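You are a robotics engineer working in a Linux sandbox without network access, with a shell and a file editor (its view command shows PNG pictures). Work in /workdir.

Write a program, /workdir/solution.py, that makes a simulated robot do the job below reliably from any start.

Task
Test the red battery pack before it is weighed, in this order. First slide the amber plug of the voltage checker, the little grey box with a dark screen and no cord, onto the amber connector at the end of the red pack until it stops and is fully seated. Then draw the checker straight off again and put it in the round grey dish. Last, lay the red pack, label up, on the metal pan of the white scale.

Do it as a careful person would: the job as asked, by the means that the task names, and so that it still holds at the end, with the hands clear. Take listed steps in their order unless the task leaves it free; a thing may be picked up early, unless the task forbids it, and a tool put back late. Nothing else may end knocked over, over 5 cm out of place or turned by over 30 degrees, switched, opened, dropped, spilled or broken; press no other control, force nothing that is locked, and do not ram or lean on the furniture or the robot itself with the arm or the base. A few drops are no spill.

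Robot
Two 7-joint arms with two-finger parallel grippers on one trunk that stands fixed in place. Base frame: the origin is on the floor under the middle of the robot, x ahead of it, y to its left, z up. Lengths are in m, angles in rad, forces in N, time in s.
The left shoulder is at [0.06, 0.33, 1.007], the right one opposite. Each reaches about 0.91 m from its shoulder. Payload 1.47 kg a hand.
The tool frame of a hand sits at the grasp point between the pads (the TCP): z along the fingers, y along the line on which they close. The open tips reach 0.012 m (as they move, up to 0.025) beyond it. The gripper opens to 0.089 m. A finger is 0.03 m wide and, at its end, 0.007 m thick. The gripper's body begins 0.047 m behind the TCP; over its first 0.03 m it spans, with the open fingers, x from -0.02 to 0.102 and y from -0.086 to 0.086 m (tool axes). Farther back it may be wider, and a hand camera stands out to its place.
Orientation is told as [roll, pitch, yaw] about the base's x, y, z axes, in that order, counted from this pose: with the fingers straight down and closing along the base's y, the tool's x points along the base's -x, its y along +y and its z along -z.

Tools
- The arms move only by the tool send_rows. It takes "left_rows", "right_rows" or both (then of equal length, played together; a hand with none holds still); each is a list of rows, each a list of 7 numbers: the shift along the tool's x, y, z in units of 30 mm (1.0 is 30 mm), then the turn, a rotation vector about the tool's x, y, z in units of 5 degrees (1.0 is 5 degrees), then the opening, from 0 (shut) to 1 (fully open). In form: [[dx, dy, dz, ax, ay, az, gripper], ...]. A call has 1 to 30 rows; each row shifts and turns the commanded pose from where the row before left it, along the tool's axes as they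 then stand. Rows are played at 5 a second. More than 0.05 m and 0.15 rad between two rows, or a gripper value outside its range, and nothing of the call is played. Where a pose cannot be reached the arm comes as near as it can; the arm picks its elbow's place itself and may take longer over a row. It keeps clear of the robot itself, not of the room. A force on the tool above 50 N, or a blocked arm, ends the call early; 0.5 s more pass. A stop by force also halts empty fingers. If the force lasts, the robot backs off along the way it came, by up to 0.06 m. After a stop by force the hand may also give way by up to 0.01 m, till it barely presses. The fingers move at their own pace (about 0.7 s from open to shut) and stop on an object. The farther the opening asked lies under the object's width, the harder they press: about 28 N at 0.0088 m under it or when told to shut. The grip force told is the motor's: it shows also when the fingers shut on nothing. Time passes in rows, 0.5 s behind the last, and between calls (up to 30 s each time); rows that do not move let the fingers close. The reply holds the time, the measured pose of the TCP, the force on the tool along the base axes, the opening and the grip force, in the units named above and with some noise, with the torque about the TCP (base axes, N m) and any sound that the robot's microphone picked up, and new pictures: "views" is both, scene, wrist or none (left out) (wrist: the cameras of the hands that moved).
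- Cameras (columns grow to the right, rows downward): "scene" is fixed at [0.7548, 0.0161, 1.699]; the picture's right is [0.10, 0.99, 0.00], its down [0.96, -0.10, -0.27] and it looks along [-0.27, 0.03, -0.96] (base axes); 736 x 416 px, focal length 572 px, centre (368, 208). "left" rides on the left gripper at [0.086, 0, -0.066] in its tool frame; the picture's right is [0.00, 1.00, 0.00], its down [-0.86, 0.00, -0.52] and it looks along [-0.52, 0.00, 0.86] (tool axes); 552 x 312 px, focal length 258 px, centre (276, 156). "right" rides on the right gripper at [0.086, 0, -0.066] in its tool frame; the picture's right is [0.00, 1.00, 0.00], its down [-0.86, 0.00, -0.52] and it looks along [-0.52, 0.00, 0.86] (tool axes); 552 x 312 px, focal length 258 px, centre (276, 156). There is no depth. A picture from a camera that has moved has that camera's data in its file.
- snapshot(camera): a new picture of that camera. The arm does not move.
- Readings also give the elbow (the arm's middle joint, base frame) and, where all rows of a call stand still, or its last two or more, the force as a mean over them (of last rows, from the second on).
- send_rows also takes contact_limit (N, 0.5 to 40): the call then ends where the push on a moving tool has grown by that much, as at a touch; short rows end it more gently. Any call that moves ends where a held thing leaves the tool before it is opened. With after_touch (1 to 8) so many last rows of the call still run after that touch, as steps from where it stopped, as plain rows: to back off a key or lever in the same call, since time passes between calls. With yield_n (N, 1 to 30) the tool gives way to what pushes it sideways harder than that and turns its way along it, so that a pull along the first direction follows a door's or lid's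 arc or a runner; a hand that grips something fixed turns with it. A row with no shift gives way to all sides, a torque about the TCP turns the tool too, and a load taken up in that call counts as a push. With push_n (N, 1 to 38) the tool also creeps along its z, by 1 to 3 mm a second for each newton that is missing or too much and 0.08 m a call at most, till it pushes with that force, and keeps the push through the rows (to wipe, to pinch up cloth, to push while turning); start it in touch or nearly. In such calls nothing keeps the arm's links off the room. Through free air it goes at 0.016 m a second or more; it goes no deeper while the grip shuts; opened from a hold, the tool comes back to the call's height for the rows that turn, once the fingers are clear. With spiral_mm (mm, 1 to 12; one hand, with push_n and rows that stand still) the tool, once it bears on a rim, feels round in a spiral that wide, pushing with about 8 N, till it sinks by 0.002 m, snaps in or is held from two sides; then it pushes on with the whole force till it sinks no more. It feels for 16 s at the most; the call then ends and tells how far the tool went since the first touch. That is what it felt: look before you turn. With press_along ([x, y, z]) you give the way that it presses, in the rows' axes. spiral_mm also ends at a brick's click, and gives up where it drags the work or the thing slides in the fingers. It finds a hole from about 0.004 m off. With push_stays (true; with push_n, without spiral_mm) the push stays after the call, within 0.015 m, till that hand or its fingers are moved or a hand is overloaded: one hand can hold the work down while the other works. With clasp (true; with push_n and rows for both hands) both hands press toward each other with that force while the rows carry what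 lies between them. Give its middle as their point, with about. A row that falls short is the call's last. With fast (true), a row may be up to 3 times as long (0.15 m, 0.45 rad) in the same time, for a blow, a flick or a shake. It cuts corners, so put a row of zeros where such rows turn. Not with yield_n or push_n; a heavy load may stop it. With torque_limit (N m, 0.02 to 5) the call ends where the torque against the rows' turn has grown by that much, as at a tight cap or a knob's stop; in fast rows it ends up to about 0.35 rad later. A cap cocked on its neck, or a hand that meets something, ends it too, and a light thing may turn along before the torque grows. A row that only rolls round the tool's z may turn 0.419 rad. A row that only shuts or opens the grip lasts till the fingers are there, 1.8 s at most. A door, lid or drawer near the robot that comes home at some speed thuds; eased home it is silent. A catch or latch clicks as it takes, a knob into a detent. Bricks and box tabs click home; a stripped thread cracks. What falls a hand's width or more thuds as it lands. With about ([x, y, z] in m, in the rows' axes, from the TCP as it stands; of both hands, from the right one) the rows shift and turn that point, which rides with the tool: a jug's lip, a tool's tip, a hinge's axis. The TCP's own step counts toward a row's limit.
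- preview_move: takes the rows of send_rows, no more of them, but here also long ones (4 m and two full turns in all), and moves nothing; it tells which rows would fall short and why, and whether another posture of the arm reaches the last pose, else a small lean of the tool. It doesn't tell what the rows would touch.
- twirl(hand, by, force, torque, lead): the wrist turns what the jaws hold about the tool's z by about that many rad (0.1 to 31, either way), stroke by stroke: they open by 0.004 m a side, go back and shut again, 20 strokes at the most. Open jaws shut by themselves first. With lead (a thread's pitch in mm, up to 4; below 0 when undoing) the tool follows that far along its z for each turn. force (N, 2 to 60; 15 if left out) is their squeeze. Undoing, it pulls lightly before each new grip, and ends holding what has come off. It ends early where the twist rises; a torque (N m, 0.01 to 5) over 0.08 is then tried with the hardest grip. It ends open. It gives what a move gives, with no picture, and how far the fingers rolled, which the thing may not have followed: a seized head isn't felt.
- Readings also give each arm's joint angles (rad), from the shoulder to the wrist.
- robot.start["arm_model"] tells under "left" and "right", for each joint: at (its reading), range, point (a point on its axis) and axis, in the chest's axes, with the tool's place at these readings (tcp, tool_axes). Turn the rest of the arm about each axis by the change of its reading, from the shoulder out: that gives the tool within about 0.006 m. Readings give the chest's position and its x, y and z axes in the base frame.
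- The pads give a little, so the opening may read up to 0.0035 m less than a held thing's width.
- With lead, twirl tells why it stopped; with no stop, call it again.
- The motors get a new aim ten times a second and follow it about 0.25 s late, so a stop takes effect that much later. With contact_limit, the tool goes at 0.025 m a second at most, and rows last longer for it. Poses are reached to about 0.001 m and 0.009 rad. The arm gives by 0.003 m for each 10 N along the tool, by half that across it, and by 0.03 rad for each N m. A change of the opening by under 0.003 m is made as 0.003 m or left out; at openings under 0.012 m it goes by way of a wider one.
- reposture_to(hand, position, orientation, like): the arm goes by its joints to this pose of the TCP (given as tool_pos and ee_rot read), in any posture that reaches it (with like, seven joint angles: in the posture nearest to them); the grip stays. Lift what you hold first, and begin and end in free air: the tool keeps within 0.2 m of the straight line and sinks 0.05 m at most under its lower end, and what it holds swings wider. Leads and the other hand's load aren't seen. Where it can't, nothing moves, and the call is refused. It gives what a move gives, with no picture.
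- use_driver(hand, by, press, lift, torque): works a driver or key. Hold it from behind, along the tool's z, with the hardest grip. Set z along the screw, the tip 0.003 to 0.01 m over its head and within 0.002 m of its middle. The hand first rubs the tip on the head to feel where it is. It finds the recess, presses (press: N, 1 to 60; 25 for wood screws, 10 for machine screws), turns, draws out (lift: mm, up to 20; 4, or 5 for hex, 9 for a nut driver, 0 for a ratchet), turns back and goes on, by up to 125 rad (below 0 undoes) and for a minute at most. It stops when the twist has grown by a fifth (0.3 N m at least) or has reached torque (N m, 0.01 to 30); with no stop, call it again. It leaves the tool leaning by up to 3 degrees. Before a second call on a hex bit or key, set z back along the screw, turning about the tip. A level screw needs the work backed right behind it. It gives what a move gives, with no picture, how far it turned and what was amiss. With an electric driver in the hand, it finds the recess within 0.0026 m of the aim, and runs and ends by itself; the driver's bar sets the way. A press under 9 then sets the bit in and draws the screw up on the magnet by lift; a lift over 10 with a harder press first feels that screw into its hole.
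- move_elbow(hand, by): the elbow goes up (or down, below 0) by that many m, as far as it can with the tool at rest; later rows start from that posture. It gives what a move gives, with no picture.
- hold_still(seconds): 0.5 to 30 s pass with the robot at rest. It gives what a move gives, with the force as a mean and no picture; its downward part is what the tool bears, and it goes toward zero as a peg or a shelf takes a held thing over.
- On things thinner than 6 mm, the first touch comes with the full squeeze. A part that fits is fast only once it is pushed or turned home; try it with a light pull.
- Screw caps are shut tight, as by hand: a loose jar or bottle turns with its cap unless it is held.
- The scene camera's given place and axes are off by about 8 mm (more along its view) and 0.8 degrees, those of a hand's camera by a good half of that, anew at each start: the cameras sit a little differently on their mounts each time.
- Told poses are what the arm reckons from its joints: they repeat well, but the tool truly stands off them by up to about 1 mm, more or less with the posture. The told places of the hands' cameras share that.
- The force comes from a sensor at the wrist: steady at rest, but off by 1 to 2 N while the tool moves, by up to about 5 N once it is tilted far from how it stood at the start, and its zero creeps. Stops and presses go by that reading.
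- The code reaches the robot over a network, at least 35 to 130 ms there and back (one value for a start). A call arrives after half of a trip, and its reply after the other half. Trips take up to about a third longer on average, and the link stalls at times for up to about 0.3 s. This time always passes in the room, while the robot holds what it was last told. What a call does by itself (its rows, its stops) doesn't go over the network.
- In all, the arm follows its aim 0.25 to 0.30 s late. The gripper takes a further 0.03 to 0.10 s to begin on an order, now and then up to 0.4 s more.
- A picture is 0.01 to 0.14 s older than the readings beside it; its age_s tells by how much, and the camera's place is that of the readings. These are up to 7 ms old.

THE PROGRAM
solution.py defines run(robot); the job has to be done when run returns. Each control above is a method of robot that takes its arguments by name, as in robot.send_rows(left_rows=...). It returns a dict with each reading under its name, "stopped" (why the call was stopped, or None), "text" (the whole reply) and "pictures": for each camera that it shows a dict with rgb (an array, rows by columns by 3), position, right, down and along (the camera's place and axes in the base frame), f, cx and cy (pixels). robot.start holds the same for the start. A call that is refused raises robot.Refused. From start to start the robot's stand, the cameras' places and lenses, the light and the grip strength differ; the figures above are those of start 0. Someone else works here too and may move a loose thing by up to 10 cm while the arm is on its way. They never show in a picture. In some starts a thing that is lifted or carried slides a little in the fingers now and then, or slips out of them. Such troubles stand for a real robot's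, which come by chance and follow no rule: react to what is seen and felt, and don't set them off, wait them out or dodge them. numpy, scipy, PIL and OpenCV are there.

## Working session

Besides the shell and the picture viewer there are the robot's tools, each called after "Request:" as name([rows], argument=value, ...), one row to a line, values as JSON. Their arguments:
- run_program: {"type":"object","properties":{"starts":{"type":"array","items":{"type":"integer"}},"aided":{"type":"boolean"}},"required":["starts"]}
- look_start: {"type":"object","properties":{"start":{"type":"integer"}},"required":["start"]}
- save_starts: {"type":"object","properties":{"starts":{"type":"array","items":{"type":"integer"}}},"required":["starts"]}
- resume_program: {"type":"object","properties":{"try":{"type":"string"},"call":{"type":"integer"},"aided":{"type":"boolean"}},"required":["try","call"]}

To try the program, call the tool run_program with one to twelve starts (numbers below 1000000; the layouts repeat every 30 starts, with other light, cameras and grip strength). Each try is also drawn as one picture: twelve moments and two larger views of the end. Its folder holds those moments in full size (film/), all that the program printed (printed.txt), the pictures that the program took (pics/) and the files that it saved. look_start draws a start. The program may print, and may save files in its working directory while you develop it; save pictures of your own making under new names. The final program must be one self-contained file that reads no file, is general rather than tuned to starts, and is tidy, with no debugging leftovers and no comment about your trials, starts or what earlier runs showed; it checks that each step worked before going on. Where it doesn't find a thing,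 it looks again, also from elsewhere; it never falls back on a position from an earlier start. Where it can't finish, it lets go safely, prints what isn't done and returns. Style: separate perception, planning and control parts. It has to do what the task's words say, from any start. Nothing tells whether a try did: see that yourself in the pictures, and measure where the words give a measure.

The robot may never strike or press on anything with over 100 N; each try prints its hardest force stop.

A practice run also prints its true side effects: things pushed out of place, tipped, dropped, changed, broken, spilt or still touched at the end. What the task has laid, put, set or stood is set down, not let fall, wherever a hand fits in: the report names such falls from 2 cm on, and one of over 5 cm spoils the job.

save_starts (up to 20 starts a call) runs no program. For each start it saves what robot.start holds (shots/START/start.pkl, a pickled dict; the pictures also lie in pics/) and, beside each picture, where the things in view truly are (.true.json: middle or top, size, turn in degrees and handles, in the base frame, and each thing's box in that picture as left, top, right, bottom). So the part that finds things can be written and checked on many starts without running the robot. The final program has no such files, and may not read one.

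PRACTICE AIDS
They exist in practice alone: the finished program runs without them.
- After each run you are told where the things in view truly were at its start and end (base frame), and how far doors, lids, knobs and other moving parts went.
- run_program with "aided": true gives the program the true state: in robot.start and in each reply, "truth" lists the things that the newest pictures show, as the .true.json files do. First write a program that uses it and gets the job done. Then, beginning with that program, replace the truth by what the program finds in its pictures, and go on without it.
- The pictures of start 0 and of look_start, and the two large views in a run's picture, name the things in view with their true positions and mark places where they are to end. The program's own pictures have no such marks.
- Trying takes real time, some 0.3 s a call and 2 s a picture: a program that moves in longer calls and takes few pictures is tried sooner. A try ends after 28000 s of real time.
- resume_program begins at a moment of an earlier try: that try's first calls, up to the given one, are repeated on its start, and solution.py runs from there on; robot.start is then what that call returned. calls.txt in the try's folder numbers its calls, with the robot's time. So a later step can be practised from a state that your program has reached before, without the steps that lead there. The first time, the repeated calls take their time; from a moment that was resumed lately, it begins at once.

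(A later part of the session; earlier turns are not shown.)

View /workdir/v/sc0.png

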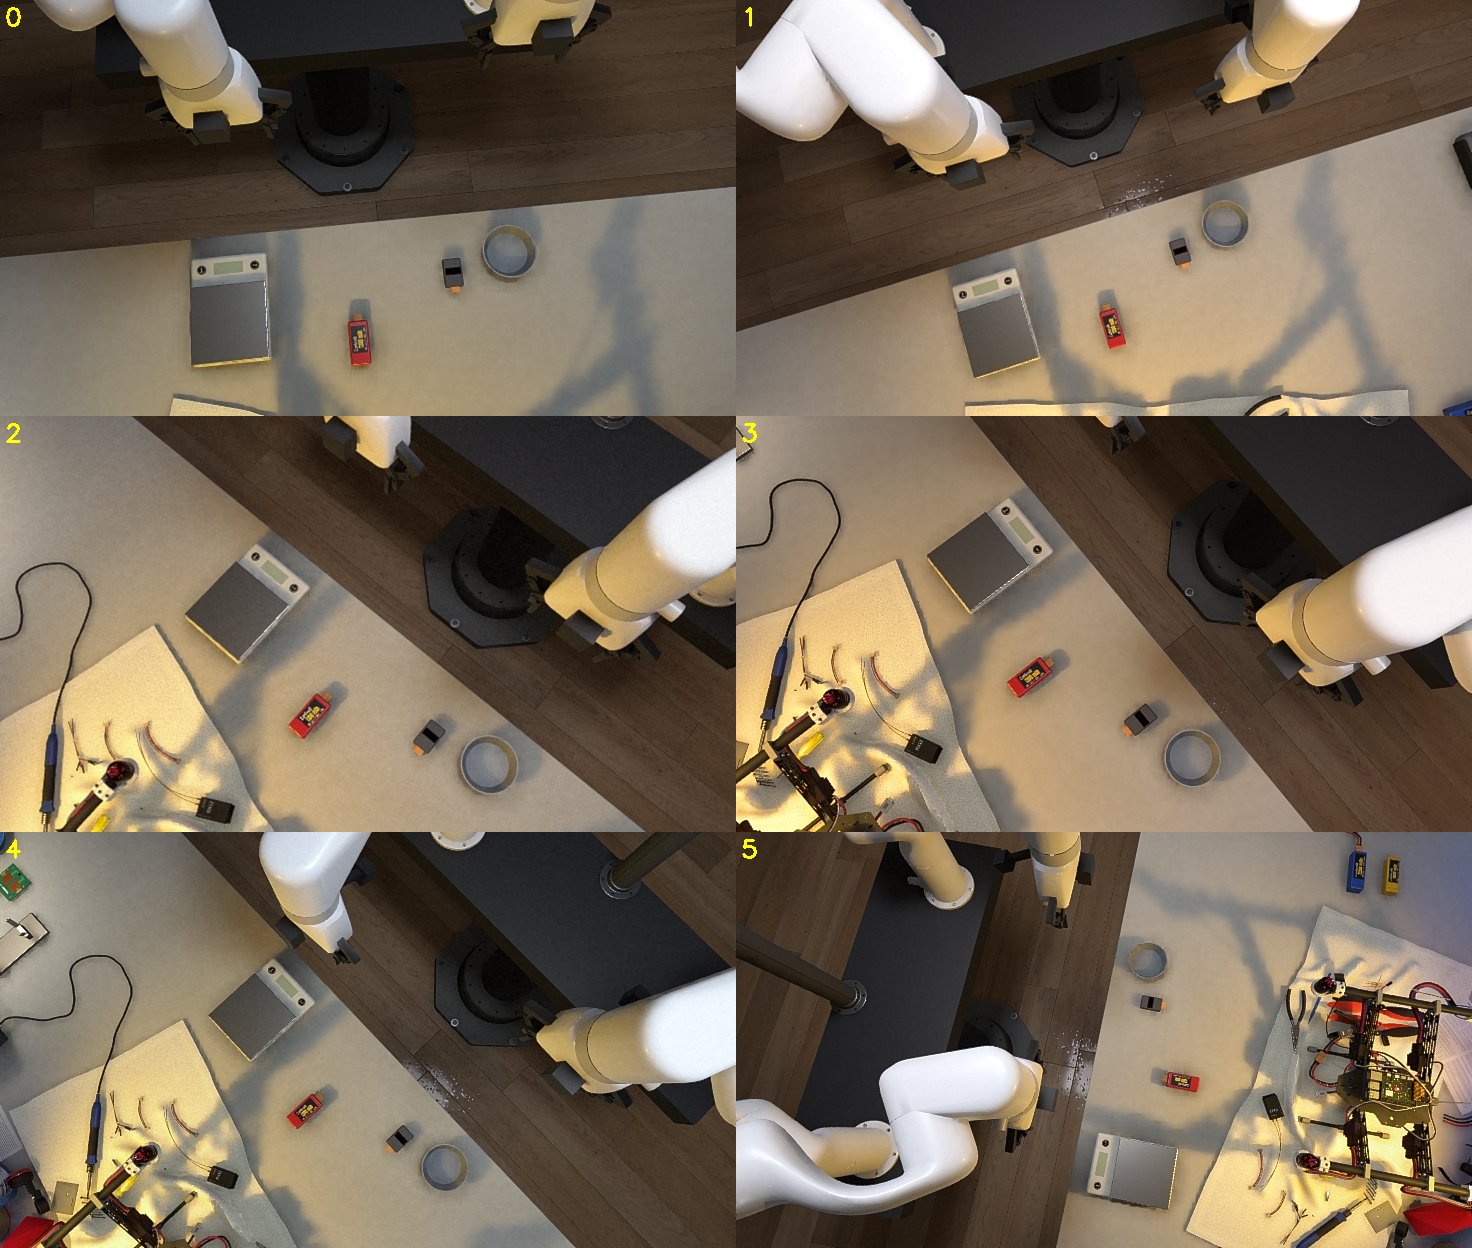

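View /workdir/v/sc2.png

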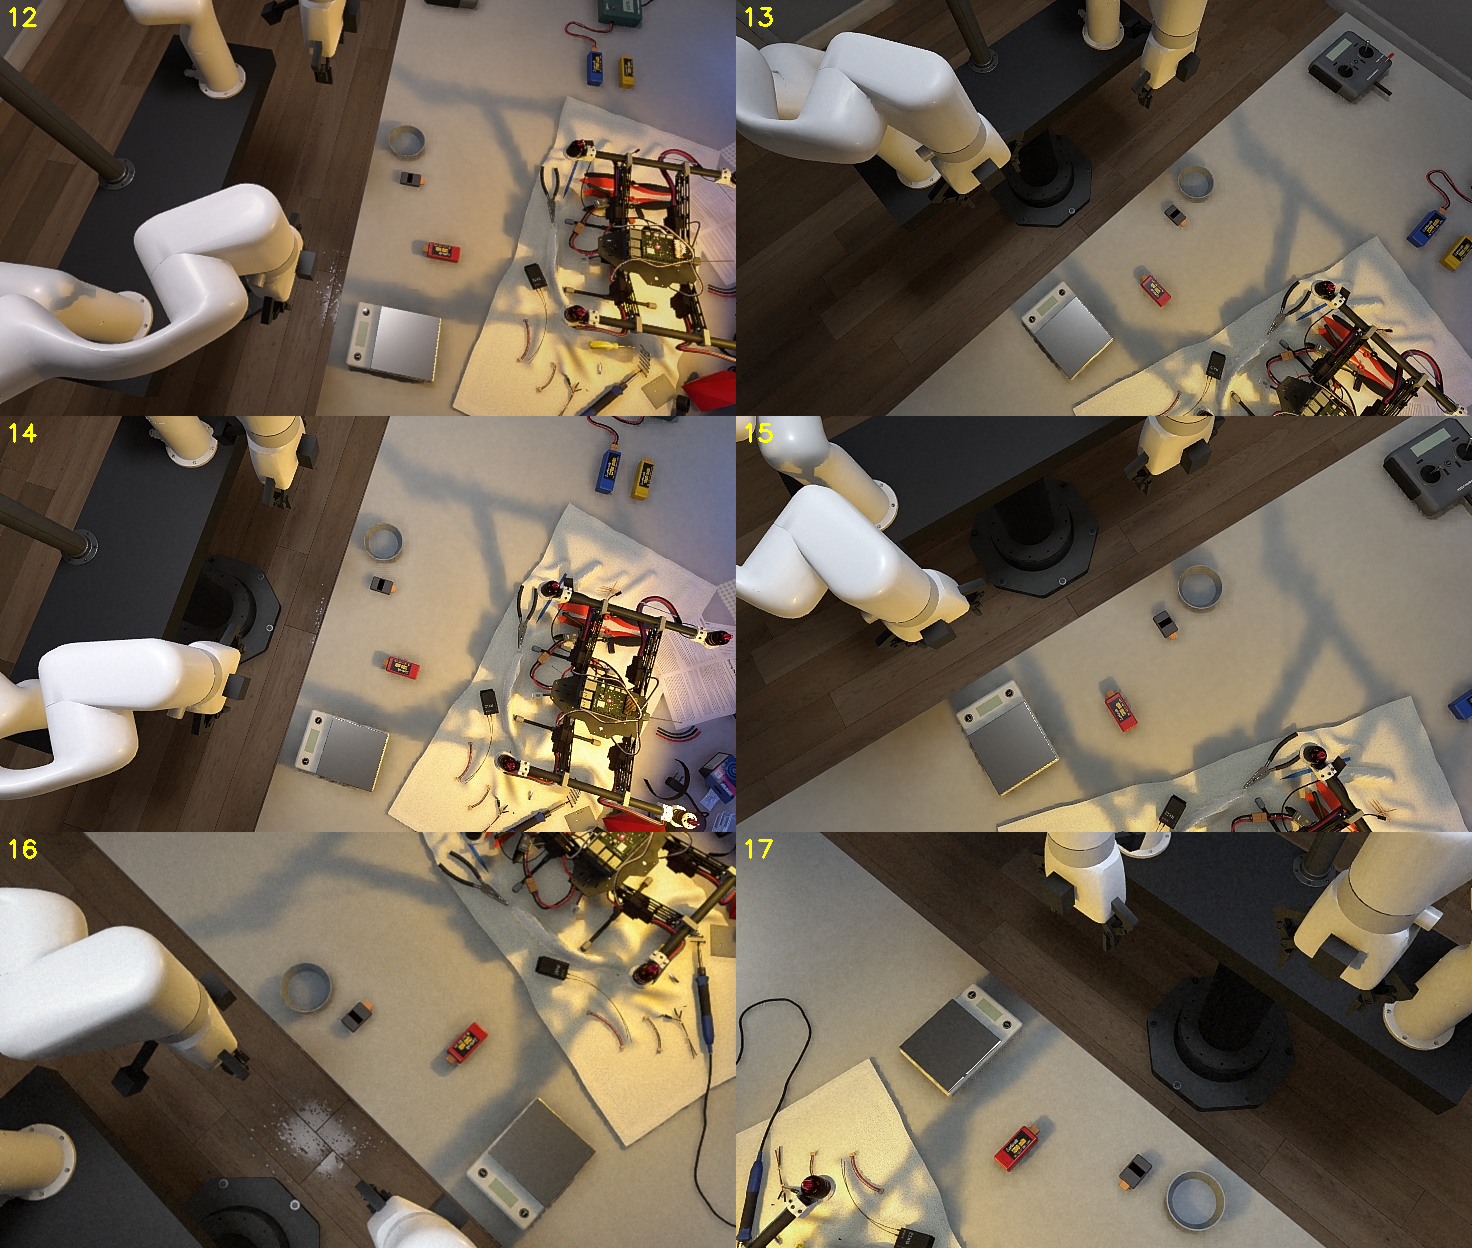

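```bash
cd /workdir; cat > dev/lib.py <<'E'
import numpy as np, pickle, os
from scipy.spatial.transform import Rotation as Rot
R0=np.diag([-1.,1,-1])
def rot(rpy): return Rot.from_euler('xyz',rpy).as_matrix()@R0
def ori(yaw=0,tilt=0):
    # tilt>0: fingers point toward tool -x side.. (camera comes over the top)
    return Rot.from_euler('z',yaw,degrees=True).as_matrix()@Rot.from_euler('y',-tilt,degrees=True).as_matrix()@R0
class Bot:
    def __init__(s,robot):
        s.r=robot; s.last=robot.start; s.g={h:min(1,robot.start[h+'_gripper_width']/0.089) for h in('left','right')}; s.log=[]
    def pose(s,h): return np.array(s.last[h+'_tool_pos']),rot(s.last[h+'_ee_rot'])
    def rows(s,h,p,R=None,step=0.04,astep=0.12,n=None):
        p0,R0_=s.pose(h)
        if R is None:R=R0_
        rv=Rot.from_matrix(R0_.T@R).as_rotvec(); d=np.array(p)-p0
        n=n or max(1,int(np.ceil(max(np.linalg.norm(d)/step,np.linalg.norm(rv)/astep))))
        out=[];Rc=R0_
        for i in range(n):
            out.append([*(Rc.T@d/n/0.03),*(np.degrees(rv/n)/5),s.g[h]]); Rc=Rc@Rot.from_rotvec(rv/n).as_matrix()
        return [[float(x) for x in r] for r in out]
    def send(s,**k):
        s.last=s.r.send_rows(**k); return s.last
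    def move(s,h,p,R=None,step=0.04,**k):
        rows=s.rows(h,p,R,step)
        for i in range(0,len(rows),30):
            s.send(**{h+'_rows':rows[i:i+30]},**k)
        q,Q=s.pose(h)
        print(h,'->',np.round(p,4),'err mm',np.round((q-p)*1e3,1),'deg',0 if R is None else round(np.degrees(Rot.from_matrix(Q.T@R).magnitude()),2),s.last['stopped'],'t',s.last['t'],'J',s.last[h+'_joint angles'],'F',s.last[h+'_contact_force'])
        return s.last
    def grip(s,h,g,n=1):
        s.g[h]=g; return s.send(**{h+'_rows':[[0,0,0,0,0,0,g]]*n})
    def snap(s,c,tag=''):
        r=s.r.snapshot(camera=c); s.log.append((tag,c,r)); return r
    def save(s,name): pickle.dump(s.log,open(name,'wb'))
E
cat > solution.py <<'E'
import sys,os
sys.path.insert(0,'/workdir/dev')
exec(open('/workdir/dev/lib.py').read())
def run(robot):
    print(os.getcwd(), os.listdir('.'))
    b=Bot(robot)
    r=b.move('left',[0.62,0.17,0.87],ori(0,0)); print(r['text'])
    r=b.snap('left'); print(r['text'], r.keys())
    b.move('left',[0.62,0.17,0.80],ori(0,31)); b.snap('left')
    b.move('left',[0.66,0.0,0.80],ori(0,31)); b.snap('left')
    b.move('left',[0.68,0.0,0.79],ori(0,0)); b.snap('left')
    b.move('left',[0.68,0.0,0.82],ori(0,-15)); b.snap('left');b.snap('scene')
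    b.move('left',[0.68,0.0,0.79],ori(0,-15)); b.snap('left')
    b.move('left',[0.66,0.0,0.85],ori(0,0))
    b.move('left',[0.67,0.0,0.85],ori(-90,0))
    b.move('left',[0.67,0.0,0.79],ori(-90,-10)); b.snap('left')
    b.move('left',[0.67,0.0,0.85],ori(-90,0))
    b.move('left',[0.64,0.17,0.85],ori(-170,0))
    b.move('left',[0.64,0.17,0.785],ori(-170,-10)); b.snap('left');b.snap('scene')
    b.save('log.pkl')
E
```

```text
(no output)
```

Request:
run_program(starts=[0], aided=true)

```text
start 0: the program ran to its end; ended at 17 s after 22 calls; force stops 0; side effects: none; picture: runs/003_start0/film.png
truly, at the start (base frame, m): red battery pack middle [0.711, 0.0, 0.76], turned -90.0 degrees; voltage checker middle [0.621, 0.17, 0.756], turned -90.0 degrees; grey parts dish middle [0.59, 0.27, 0.76], turned -90.0 degrees; scale pan top [0.664, -0.21, 0.78], turned -90.0 degrees; scale power button middle [0.572, -0.165, 0.772], slid to -0.0 (shut 0.0, open 0.002); tare button middle [0.572, -0.255, 0.772], slid to -0.0 (shut 0.0, open 0.002); bench scale middle [0.64, -0.21, 0.761], turned -90.0 degrees; scale pan middle [0.664, -0.21, 0.778], slid to 0.0001 (shut -0.001, open 0.004)
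truly, at the end (base frame, m): red battery pack middle [0.711, 0.0, 0.76], turned -90.0 degrees; voltage checker middle [0.718, 0.178, 0.756], turned -93.0 degrees; grey parts dish middle [0.59, 0.27, 0.76], turned -90.0 degrees; scale pan top [0.664, -0.21, 0.78], turned -90.0 degrees; scale power button middle [0.572, -0.165, 0.772], slid to -0.0 (shut 0.0, open 0.002); scale pan middle [0.664, -0.21, 0.778], slid to 0.0001 (shut -0.001, open 0.004); bench scale middle [0.64, -0.21, 0.761], turned -90.0 degrees; spare radio receiver middle [0.92, -0.094, 0.763], turned -63.0 degrees; tare button middle [0.572, -0.255, 0.772], slid to -0.0 (shut 0.0, open 0.002); five-wire signal lead middle [0.907, -0.156, 0.757], turned -90.0 degrees; black battery lead middle [1.015, 0.067, 0.783]; four-wire signal lead middle [0.957, -0.219, 0.758], turned -90.0 degrees; white towel middle [1.072, 0.045, 0.754], its own corners [[0.99, 0.5, 0.753], [0.774, -0.309, 0.753], [1.152, -0.41, 0.753], [1.371, 0.399, 0.753]], 98% lying open; tied jumper wire bundle middle [0.997, -0.255, 0.758], turned -90.0 degrees
truly, parts that move: scale power button slides from 0 (shut) to 2 (open) mm: -0 at the start, -0 to -0 on the way, -0 at the end; tare button slides from 0 (shut) to 2 (open) mm: -0 at the start, -0 to -0 on the way, -0 at the end; scale pan slides from -1 (shut) to 4 (open) mm: 0.1 at the start, 0.1 to 0.1 on the way, 0.1 at the end; pliers handle turns from 0 (shut) to 35 (open) degrees: -0 at the start, -0 to -0 on the way, -0 at the end
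 -0.2, 0.3]
t: 2.4
left_tool_pos: [0.6202, 0.1699, 0.8709]
left_ee_rot: [0.002, 0.004, -0.004]
left_contact_force: [-0.4, -0.2, 0.3]
left_ft_torque: [0.01, -0.07, -0.01]
left_gripper_width: 0.0889
left_gripper_force: 0.1
left_joint angles: [2.573, -0.834, -1.995, 1.639, -0.803, 1.216, -2.388]
left_elbow: [0.2811, 0.415, 1.1879]
right_tool_pos: [0.443, -0.1337, 1.0493]
right_ee_rot: [0.0, 0.0, 0.0]
right_contact_force: [0.0, -0.5, -0.1]
right_ft_torque: [0.08, 0.01, 0.0]
right_gripper_width: 0.0889
right_gripper_force: 0.1
right_joint angles: [0.97, -0.187, -0.452, 1.984, -0.084, 1.326, -2.595]
right_elbow: [0.074, -0.3499, 1.3042]
left joints allow a turn about the tool's z of: [0.698, -5.76]
chest position: [-0.0, -0.0001, 1.0071]
chest axes: [[1.0, -0.0001, 0.0], [0.0001, 1.0, 0.0], [0.0, 0.0, 1.0]]
taken dict_keys(['stopped', 'text', 'taken', 'truth', 'pictures'])
left -> [0.62 0.17 0.8 ] err mm [ 0.2 -0.9 -0.1] deg 0.48 None t 4.2 J [2.574, -0.665, -2.257, 2.075, -1.606, 0.522, -1.639] F [-0.3, -0.2, -0.3]
left -> [0.66 0.   0.8 ] err mm [-0.1  1.3 -0.7] deg 0.25 None t 6.1 J [2.965, -1.005, -2.161, 1.63, -1.578, 0.894, -1.672] F [0.5, 0.1, -0.6]
left -> [0.68 0.   0.79] err mm [-3.3 -0.5  1.6] deg 4.94 None t 8.1 J [3.058, -1.478, -1.644, 1.058, -1.522, 1.499, -2.175] F [0.3, 0.2, -0.2]
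left -> [0.68 0.   0.82] err mm [ -2.8   0.4 -27.6] deg 19.47 None t 9.1 J [3.061, -1.501, -1.6, 1.045, -1.559, 1.531, -2.182] F [0.0, -0.1, -0.1]
left -> [0.68 0.   0.79] err mm [-3.   0.5  2.5] deg 19.47 None t 10.2 J [3.06, -1.501, -1.602, 1.047, -1.557, 1.531, -2.182] F [0.1, -0.1, 0.0]
left -> [0.66 0.   0.85] err mm [ 13.1   1.4 -44.7] deg 3.44 None t 11.3 J [3.058, -1.51, -1.543, 1.044, -1.576, 1.583, -2.178] F [-0.2, -0.1, 0.1]
left -> [0.67 0.   0.85] err mm [  3.5   3.4 -36.6] deg 74.24 None t 12.5 J [3.06, -1.456, -1.611, 1.028, -1.482, 1.555, -2.471] F [0.1, -0.3, 0.2]
left -> [0.67 0.   0.79] err mm [ 3.7  4.2 23.8] deg 73.83 None t 13.4 J [3.061, -1.454, -1.613, 1.026, -1.484, 1.559, -2.496] F [0.0, 0.1, 0.0]
left -> [0.67 0.   0.85] err mm [  3.2   4.9 -31.5] deg 63.48 None t 14.6 J [3.054, -1.449, -1.604, 1.031, -1.477, 1.562, -2.662] F [0.0, 0.0, 0.0]
left -> [0.64 0.17 0.85] err mm [  27.1 -137.9  -26.5] deg 119.73 None t 16.0 J [2.946, -1.504, -1.491, 1.157, -1.56, 1.63, -3.056] F [-0.1, -0.3, 0.2]
left -> [0.64  0.17  0.785] err mm [  27.4 -137.5   38.3] deg 120.14 None t 16.9 J [2.946, -1.504, -1.492, 1.154, -1.56, 1.63, -3.054] F [0.0, -0.1, 0.0]
```

```bash
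cd /workdir; ls runs/003_start0 runs/003_start0/*/; head -12 runs/003_start0/printed.txt | cut -c1-400; cat runs/003_start0/calls.txt | cut -c1-200 | head
```

```text
runs/003_start0:
calls.txt
film
film.png
log.pkl
pics
printed.txt
solution.py

runs/003_start0/film/:
00_0s.png
01_0s.png
02_6s.png
03_6s.png
04_9s.png
05_9s.png
06_15s.png
07_15s.png
08_17s.png
09_17s.png
10_17s.png
11_17s.png

runs/003_start0/pics/:
000_left.json
000_left.png
000_right.json
000_right.png
000_scene.json
000_scene.png
002_left.json
002_left.png
004_left.json
004_left.png
007_left.json
007_left.png
009_left.json
009_left.png
011_left.json
011_left.png
012_scene.json
012_scene.png
014_left.json
014_left.png
018_left.json
018_left.png
023_left.json
023_left.png
024_scene.json
024_scene.png
/workdir/runs/003_start0 ['.link', 'solution.py', 'printed.txt', 'pics']
left -> [0.62 0.17 0.87] err mm [ 0.2 -0.1  0.9] deg 0.34 None t 2.4 J [2.573, -0.834, -1.995, 1.639, -0.803, 1.216, -2.388] F [-0.4, -0.2, 0.3]
t: 2.4
left_tool_pos: [0.6202, 0.1699, 0.8709]
left_ee_rot: [0.002, 0.004, -0.004]
left_contact_force: [-0.4, -0.2, 0.3]
left_ft_torque: [0.01, -0.07, -0.01]
left_gripper_width: 0.0889
left_gripper_force: 0.1
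left_joint angles: [2.573, -0.834, -1.995, 1.639, -0.803, 1.216, -2.388]
left_elbow: [0.2811, 0.415, 1.1879]
right_tool_pos: [0.443, -0.1337, 1.0493]
1 2.4 s send_rows
2 2.5 s snapshot
3 4.2 s send_rows
4 4.4 s snapshot
5 6.1 s send_rows
6 6.2 s snapshot
7 8.1 s send_rows
8 8.2 s snapshot
9 9.1 s send_rows
10 9.2 s snapshot
```

View /workdir/runs/003_start0/film.png

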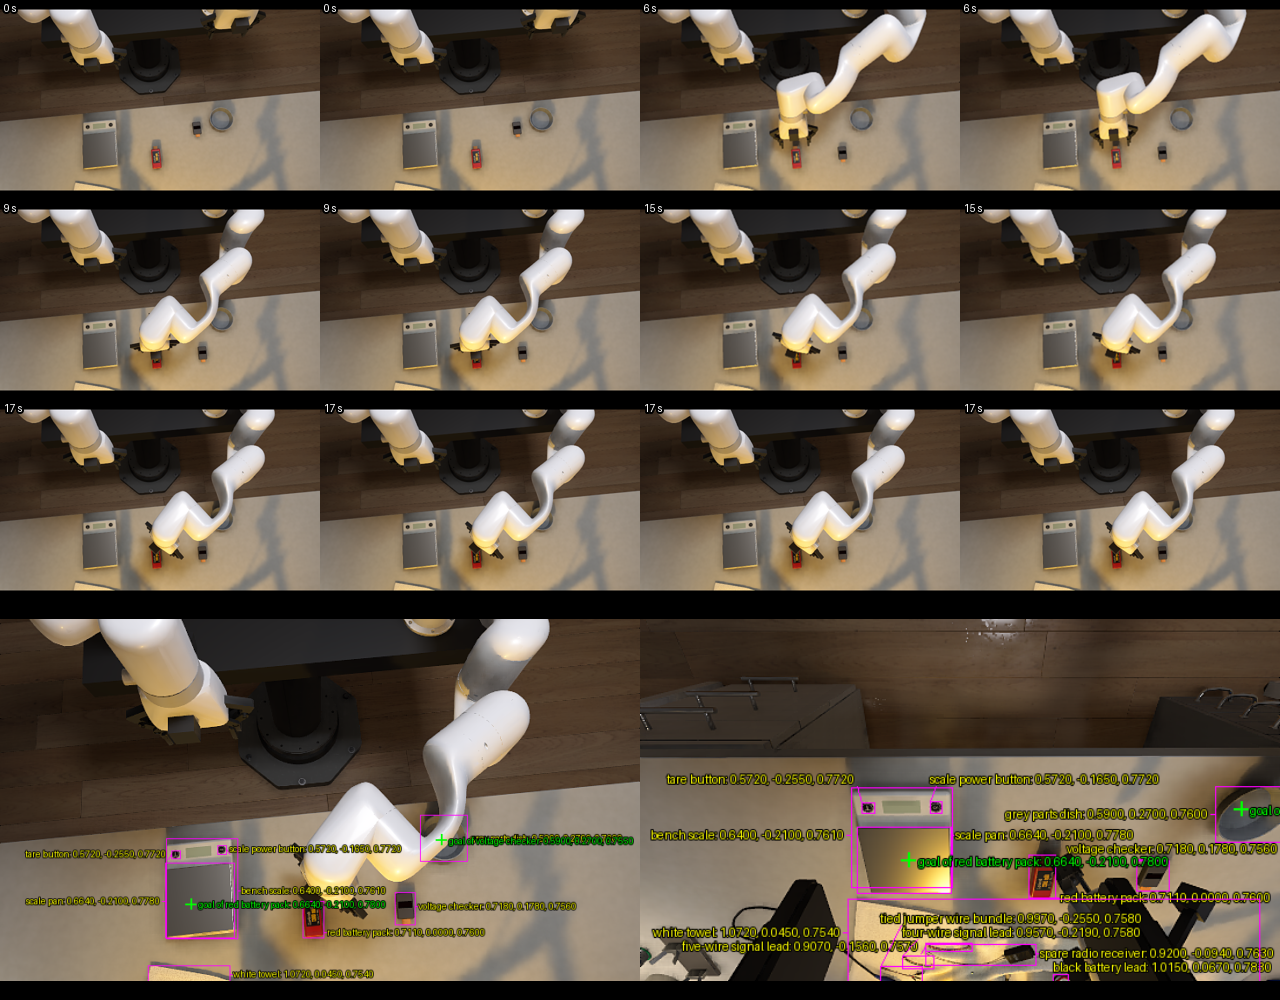

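```bash
cd /workdir; cat > dev/mont.py <<'E'
import sys,cv2,numpy as np
out=sys.argv[1]; sc=float(sys.argv[2]); cols=int(sys.argv[3]); fs=sys.argv[4:]
ims=[]
for f in fs:
    crop=None
    if '@' in f: f,c=f.split('@'); crop=list(map(int,c.split(',')))
    im=cv2.imread(f)
    if crop: im=im[crop[1]:crop[3],crop[0]:crop[2]]
    im=cv2.resize(im,None,fx=sc,fy=sc,interpolation=cv2.INTER_CUBIC if sc>1 else cv2.INTER_AREA)
    cv2.putText(im,f.split('/')[-1],(4,14),0,0.45,(0,255,255),1); ims.append(im)
H=max(i.shape[0] for i in ims);W=max(i.shape[1] for i in ims)
ims=[cv2.copyMakeBorder(i,0,H-i.shape[0],0,W-i.shape[1],0) for i in ims]
while len(ims)%cols: ims.append(np.zeros_like(ims[0]))
cv2.imwrite(out,np.vstack([np.hstack(ims[i:i+cols]) for i in range(0,len(ims),cols)]))
E
P=runs/003_start0/pics; python3 dev/mont.py v/a.png 1.4 2 $P/002_left.png $P/004_left.png $P/007_left.png $P/009_left.png
```

```text
(no output)
```

View /workdir/v/a.png

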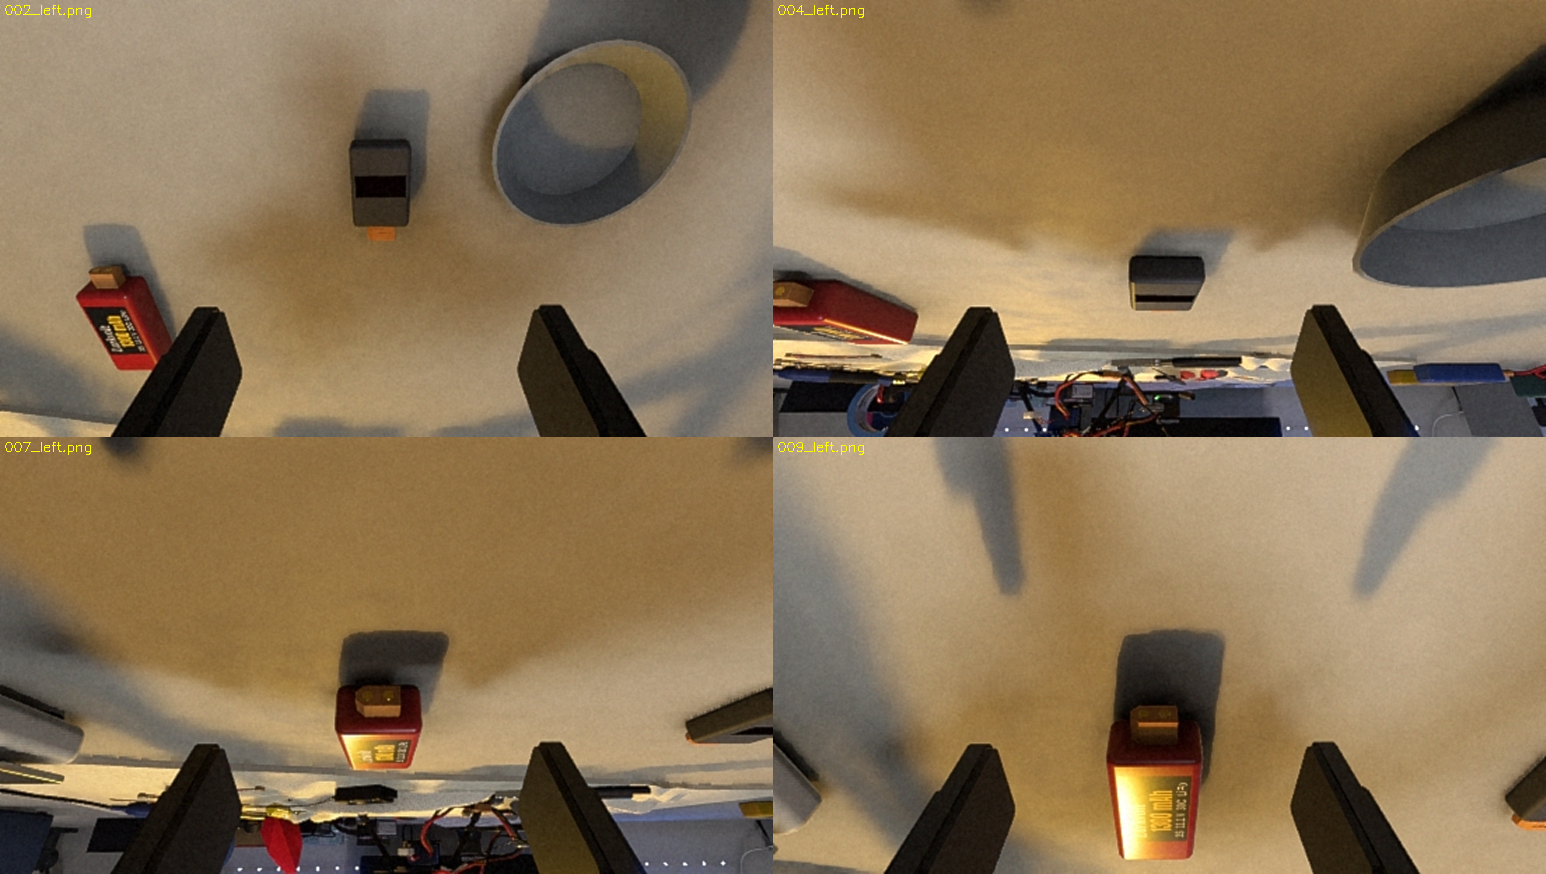

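```bash
cd /workdir; cat >> dev/lib.py <<'E'
from scipy.optimize import least_squares
class Kin:
    def __init__(s,start,h):
        m=start['arm_model'][h]; C=np.array(start['chest axes']).T; c=np.array(start['chest position'])
        s.q0=np.array(m['at']); s.lo,s.hi=np.array(m['range']).T
        s.pt=np.array(m['point'])@C.T+c; s.ax=np.array(m['axis'])@C.T; s.ax/=np.linalg.norm(s.ax,axis=1)[:,None]
        s.p=C@np.array(m['tcp'])+c; s.R=Rot.from_matrix(C@np.array(m['tool_axes']).T).as_matrix()
    def fk(s,q,full=False):
        R=np.eye(3);t=np.zeros(3);P=[];A=[]
        Rs=Rot.from_rotvec(s.ax*(q-s.q0)[:,None]).as_matrix()
        for i in range(7):
            P.append(R@s.pt[i]+t);A.append(R@s.ax[i])
            t=t+R@(s.pt[i]-Rs[i]@s.pt[i]);R=R@Rs[i]
        if full: return R@s.p+t,R@s.R,np.array(P),np.array(A)
        return R@s.p+t,R@s.R
    def ik(s,p,R,q,margin=0.05,it=60):
        q=np.array(q,float)
        for _ in range(it):
            a,B,P,A=s.fk(q,True)
            e=np.r_[p-a,0.3*Rot.from_matrix(R@B.T).as_rotvec()]
            if np.linalg.norm(e)<1e-4:break
            J=np.vstack([np.cross(A,a-P).T,0.3*A.T])
            dq=J.T@np.linalg.solve(J@J.T+1e-4*np.eye(6),e)
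            q=np.clip(q+dq/max(1,np.abs(dq).max()/0.3),s.lo+margin,s.hi-margin)
        return q,np.linalg.norm(e)
E
cat > dev/k1.py <<'E'
exec(open('/workdir/dev/lib.py').read())
np.set_printoptions(precision=2,suppress=True,linewidth=150)
st=pickle.load(open('shots/0/start.pkl','rb'))
K={h:Kin(st,h) for h in('left','right')}
print(K['left'].fk(np.array([2.574, -0.665, -2.257, 2.075, -1.606, 0.522, -1.639])))
for s in range(0,40,3):
    d=pickle.load(open(f'shots/{s}/start.pkl','rb')); print(s,d['left_joint angles'],d['right_joint angles'],d['left_ee_rot'],d['right_ee_rot'])
k=K['right']
for xy in [(0.72,-0.1),(0.72,0),(0.82,0),(0.79,0.07),(0.72,0.1)]:
    for tilt in range(0,-60,-5):
        q,e=k.ik(np.array([*xy,0.78]),ori(180,tilt),[0.4,0.9,0,1.8,0,0.9,0.3])
        if e<2e-4: print(xy,tilt,q);break
E
python3 dev/k1.py
```

```text
(array([0.62, 0.17, 0.8 ]), array([[-0.86, -0.01,  0.52],
       [-0.01,  1.  ,  0.  ],
       [-0.52, -0.  , -0.86]]))
0 [1.508, -0.792, -0.801, 2.073, -0.543, 1.67, -2.321] [0.97, -0.187, -0.452, 1.984, -0.084, 1.326, -2.597] [0.004, 0.0, -0.003] [0.0, 0.0, 0.0]
3 [1.157, -0.283, -0.724, 1.963, -0.188, 1.396, -2.656] [1.424, -0.478, -0.867, 2.159, -0.37, 1.323, -2.429] [0.0, 0.0, -0.002] [0.0, 0.0, 0.0]
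6 [1.377, -0.372, -1.012, 2.112, -0.333, 1.253, -2.641] [1.487, -0.414, -0.881, 2.025, -0.323, 1.398, -2.435] [0.002, 0.0, -0.005] [0.0, -0.002, -0.002]
9 [0.698, -0.183, -0.223, 2.119, -0.045, 1.203, -2.649] [1.597, -0.73, -1.061, 2.138, -0.627, 1.443, -2.379] [0.0, -0.002, -0.002] [0.0, -0.002, -0.002]
12 [1.278, -0.393, -0.726, 2.025, -0.26, 1.422, -2.512] [1.623, -0.661, -1.086, 2.192, -0.592, 1.344, -2.349] [0.0, 0.0, 0.0] [0.0, 0.0, 0.0]
15 [0.688, -0.229, -0.241, 2.152, -0.059, 1.211, -2.665] [1.309, -0.459, -0.995, 2.201, -0.403, 1.232, -2.637] [0.002, 0.0, 0.002] [0.0, 0.0, 0.0]
18 [1.274, -0.407, -0.768, 2.19, -0.291, 1.264, -2.501] [0.96, -0.403, -0.307, 2.059, -0.12, 1.468, -2.454] [0.0, 0.0, 0.0] [0.0, -0.001, 0.0]
21 [1.279, -0.382, -0.759, 2.154, -0.271, 1.283, -2.506] [1.597, -0.66, -0.892, 2.025, -0.499, 1.573, -2.316] [0.0, 0.0, -0.002] [-0.002, 0.0, -0.004]
24 [0.773, -0.168, -0.553, 2.094, -0.093, 1.194, -2.88] [1.141, -0.337, -0.618, 1.99, -0.195, 1.433, -2.564] [0.0, 0.001, 0.0] [0.0, 0.0, 0.0]
27 [1.241, -0.511, -0.735, 2.19, -0.342, 1.36, -2.494] [1.145, -0.319, -0.625, 2.019, -0.188, 1.389, -2.56] [0.0, 0.0, 0.0] [-0.002, 0.002, 0.0]
30 [0.644, -0.405, -0.272, 2.129, -0.108, 1.405, -2.73] [1.452, -0.36, -0.908, 2.164, -0.3, 1.22, -2.457] [0.0, 0.0, 0.0] [0.0, 0.0, 0.0]
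33 [1.417, -0.77, -0.819, 2.213, -0.538, 1.52, -2.351] [0.531, -0.094, -0.01, 1.997, -0.002, 1.239, -2.621] [0.002, -0.003, -0.002] [0.0, 0.0, 0.0]
36 [1.257, -0.457, -0.834, 2.119, -0.342, 1.354, -2.588] [1.726, -0.485, -1.182, 2.112, -0.469, 1.264, -2.398] [0.0, 0.0, 0.0] [0.0, 0.0, 0.0]
39 [0.681, -0.267, -0.253, 2.18, -0.07, 1.222, -2.681] [1.613, -0.616, -1.194, 2.042, -0.578, 1.388, -2.531] [-0.001, 0.0, -0.002] [0.0, 0.0, 0.0]
(0.72, -0.1) 0 [ 0.35  1.06 -0.03  0.96  0.03  1.12  0.33]
(0.72, 0) -5 [ 0.49  1.23 -0.03  0.67 -0.01  1.17  0.48]
(0.82, 0) -35 [ 0.55  1.3  -0.24  0.76 -0.14  0.56  0.65]
(0.79, 0.07) -35 [ 0.63  1.42 -0.26  0.53 -0.16  0.71  0.75]
(0.72, 0.1) -20 [ 0.67  1.31 -0.13  0.6  -0.11  0.96  0.7 ]
```

```bash
cd /workdir; cat >> dev/lib.py <<'E'
def rpy(R): return [float(x) for x in Rot.from_matrix(R@R0.T).as_euler('xyz')]
def repost(b,h,p,R,like):
    q,e=Kin(b.r.start,h).ik(np.array(p),R,like) if 'arm_model' in b.r.start else (like,0)
    b.last=b.r.reposture_to(hand=h,position=[float(x) for x in p],orientation=rpy(R),like=[float(x) for x in q])
    print('repost',h,np.round(q,2),round(e,4),b.last[h+'_joint angles'],b.last[h+'_tool_pos'],b.last['t'],b.last['stopped'])
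def tail(r): return r['text'].split('chest axes')[-1].split('\n',1)[-1]
E
cat > solution.py <<'E'
exec(open('/workdir/dev/lib.py').read())
def run(robot):
    b=Bot(robot)
    def z(h,n=2):
        b.send(**{h+'_rows':[[0,0,0,0,0,0,b.g[h]]]*n}); print('  hold',b.last[h+'_tool_pos'],b.last[h+'_ee_rot'],b.last[h+'_contact_force'])
    def S(h,tag=''):
        z(h); st=b.last; r=b.snap(h,tag); r['state']={k:v for k,v in st.items() if k!='pictures'}
    def find(n):
        return [np.array(t['centre']) for t in b.log[-1][2]['truth'] if t['name']==n][0] if isinstance(b.log[-1][2]['truth'],list) else None
    repost(b,'right',[0.58,-0.25,0.98],ori(180,0),[0.0,0.5,0.3,1.8,0,1.2,0.3]); print(b.last['text'][-400:])
    repost(b,'left',[0.58,0.25,0.98],ori(180,0),[0.0,0.5,0.3,1.8,0,1.2,0.3])
    S('right');S('left');b.snap('scene')
    print(b.log[-1][2]['truth'])
    h='left'
    b.move(h,[0.57,0.17,0.90],ori(180,-30));S(h)
    b.move(h,[0.59,0.17,0.82],ori(180,-30));S(h)
    c=find('voltage checker');print(c)
    for dx,zz,t in[(-0.02,0.82,-30),(0,0.80,-10),(0.03,0.795,-5)]:
        b.move(h,[c[0]+dx,c[1],zz],ori(180,t));S(h,'checker')
    b.move(h,[0.6,0.2,0.9],ori(180,0))
    b.move(h,[0.6,0.32,0.9],ori(180,0));S(h)
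    h='right'
    b.move(h,[0.66,0.0,0.90],ori(180,-30));S(h)
    b.move(h,[0.68,0.0,0.82],ori(180,-30));S(h)
    b.move(h,[0.58,-0.03,0.85],ori(180,0));S(h)
    b.move(h,[0.58,-0.03,0.79],ori(180,0));S(h)
    for g in[1,0.8,0.6,0.5,0.4,0.3,0.0]:
        b.grip(h,g);S(h,'finger')
        print('W',b.last[h+'_gripper_width'])
        p,_=b.pose(h)
        r=b.move(h,[0.58,-0.03,0.755],ori(180,0),step=0.002,contact_limit=2);print(tail(r))
        z(h,3)
        b.move(h,[0.58,-0.03,0.785],ori(180,0))
    b.save('log.pkl')
E
```

```text
(no output)
```

Request:
run_program(starts=[0], aided=true)

```text
start 0: the program ran to its end; ended at 88 s after 80 calls; force stops 0; side effects: none; picture: runs/004_start0/film.png
truly, at the start (base frame, m): red battery pack middle [0.711, 0.0, 0.76], turned -90.0 degrees; voltage checker middle [0.621, 0.17, 0.756], turned -90.0 degrees; grey parts dish middle [0.59, 0.27, 0.76], turned -90.0 degrees; scale pan top [0.664, -0.21, 0.78], turned -90.0 degrees; scale power button middle [0.572, -0.165, 0.772], slid to -0.0 (shut 0.0, open 0.002); tare button middle [0.572, -0.255, 0.772], slid to -0.0 (shut 0.0, open 0.002); bench scale middle [0.64, -0.21, 0.761], turned -90.0 degrees; scale pan middle [0.664, -0.21, 0.778], slid to 0.0001 (shut -0.001, open 0.004)
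truly, at the end (base frame, m): red battery pack middle [0.641, 0.001, 0.76], turned -90.0 degrees; voltage checker middle [0.621, 0.17, 0.756], turned -90.0 degrees; grey parts dish middle [0.59, 0.27, 0.76], turned -90.0 degrees; scale pan top [0.664, -0.21, 0.78], turned -90.0 degrees; scale power button middle [0.572, -0.165, 0.772], slid to -0.0 (shut 0.0, open 0.002); bench scale middle [0.64, -0.21, 0.761], turned -90.0 degrees; scale pan middle [0.664, -0.21, 0.778], slid to 0.0001 (shut -0.001, open 0.004); tare button middle [0.572, -0.255, 0.772], slid to -0.0 (shut 0.0, open 0.002)
truly, parts that move: scale power button slides from 0 (shut) to 2 (open) mm: -0 at the start, -0 to -0 on the way, -0 at the end; tare button slides from 0 (shut) to 2 (open) mm: -0 at the start, -0 to -0 on the way, -0 at the end; scale pan slides from -1 (shut) to 4 (open) mm: 0.1 at the start, 0.1 to 0.1 on the way, 0.1 at the end; pliers handle turns from 0 (shut) to 35 (open) degrees: -0 at the start, -0 to -0 on the way, -0 at the end
0.7739] [-0.004, 0.004, -3.14] [-0.3, 0.0, 0.4]
right -> [ 0.58  -0.03   0.785] err mm [ 0.   0.  -0.5] deg 0.34 None t 67.6 J [0.239, 0.686, 0.34, 1.662, -0.284, 0.841, 0.698] F [0.0, 0.1, -0.4]
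  hold [0.5798, -0.0299, 0.7855] [-0.004, 0.004, -3.14] [-0.1, -0.1, -0.3]
W 0.0359
right -> [ 0.58  -0.03   0.755] err mm [-0.2  0.2 19.7] deg 0.27 stopped in row 7 (right hand): the force on the tool changed by as much as was asked; the commanded pose now lies on the row's line, as far along as the tool got t 72.0 J [0.244, 0.702, 0.333, 1.662, -0.29, 0.824, 0.7] F [-0.2, -0.5, 0.4]
stopped in row 7 (right hand): the force on the tool changed by as much as was asked; the commanded pose now lies on the row's line, as far along as the tool got
  hold [0.5798, -0.0297, 0.7748] [-0.004, 0.004, -3.14] [-0.2, 0.0, -0.1]
right -> [ 0.58  -0.03   0.785] err mm [-0.5 -0.3 -0.4] deg 0.6 None t 74.3 J [0.246, 0.691, 0.335, 1.648, -0.281, 0.86, 0.703] F [-0.2, -0.2, -0.3]
  hold [0.5796, -0.0299, 0.7852] [0.004, -0.007, 3.135] [-0.3, -0.1, 0.0]
W 0.0268
right -> [ 0.58  -0.03   0.755] err mm [ 0.3 -0.3 20.6] deg 0.6 stopped in row 7 (right hand): the force on the tool changed by as much as was asked; the commanded pose now lies on the row's line, as far along as the tool got t 78.7 J [0.25, 0.707, 0.33, 1.646, -0.286, 0.843, 0.705] F [-0.6, 0.1, 0.7]
stopped in row 7 (right hand): the force on the tool changed by as much as was asked; the commanded pose now lies on the row's line, as far along as the tool got
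  hold [0.5803, -0.0302, 0.7756] [0.004, -0.007, 3.135] [-0.1, -0.2, 0.2]
right -> [ 0.58  -0.03   0.785] err mm [-0.7  0.  -0.7] deg 0.32 None t 80.8 J [0.25, 0.686, 0.333, 1.655, -0.286, 0.85, 0.7] F [-0.4, -0.1, -0.2]
  hold [0.5793, -0.0303, 0.7844] [0.0, 0.003, -3.14] [0.2, -0.1, 0.1]
W 0.0
right -> [ 0.58  -0.03   0.755] err mm [-0.6 -0.3 19.4] deg 0.15 stopped in row 7 (right hand): the force on the tool changed by as much as was asked; the commanded pose now lies on the row's line, as far along as the tool got t 85.4 J [0.25, 0.702, 0.328, 1.662, -0.288, 0.824, 0.7] F [-0.4, -0.1, 0.6]
stopped in row 7 (right hand): the force on the tool changed by as much as was asked; the commanded pose now lies on the row's line, as far along as the tool got
  hold [0.5794, -0.0302, 0.7744] [0.0, 0.003, -3.14] [-0.2, -0.1, 0.4]
right -> [ 0.58  -0.03   0.785] err mm [ 0.3  0.7 -0.5] deg 0.19 None t 87.5 J [0.248, 0.686, 0.332, 1.656, -0.281, 0.845, 0.695] F [0.1, 0.0, -0.1]
```

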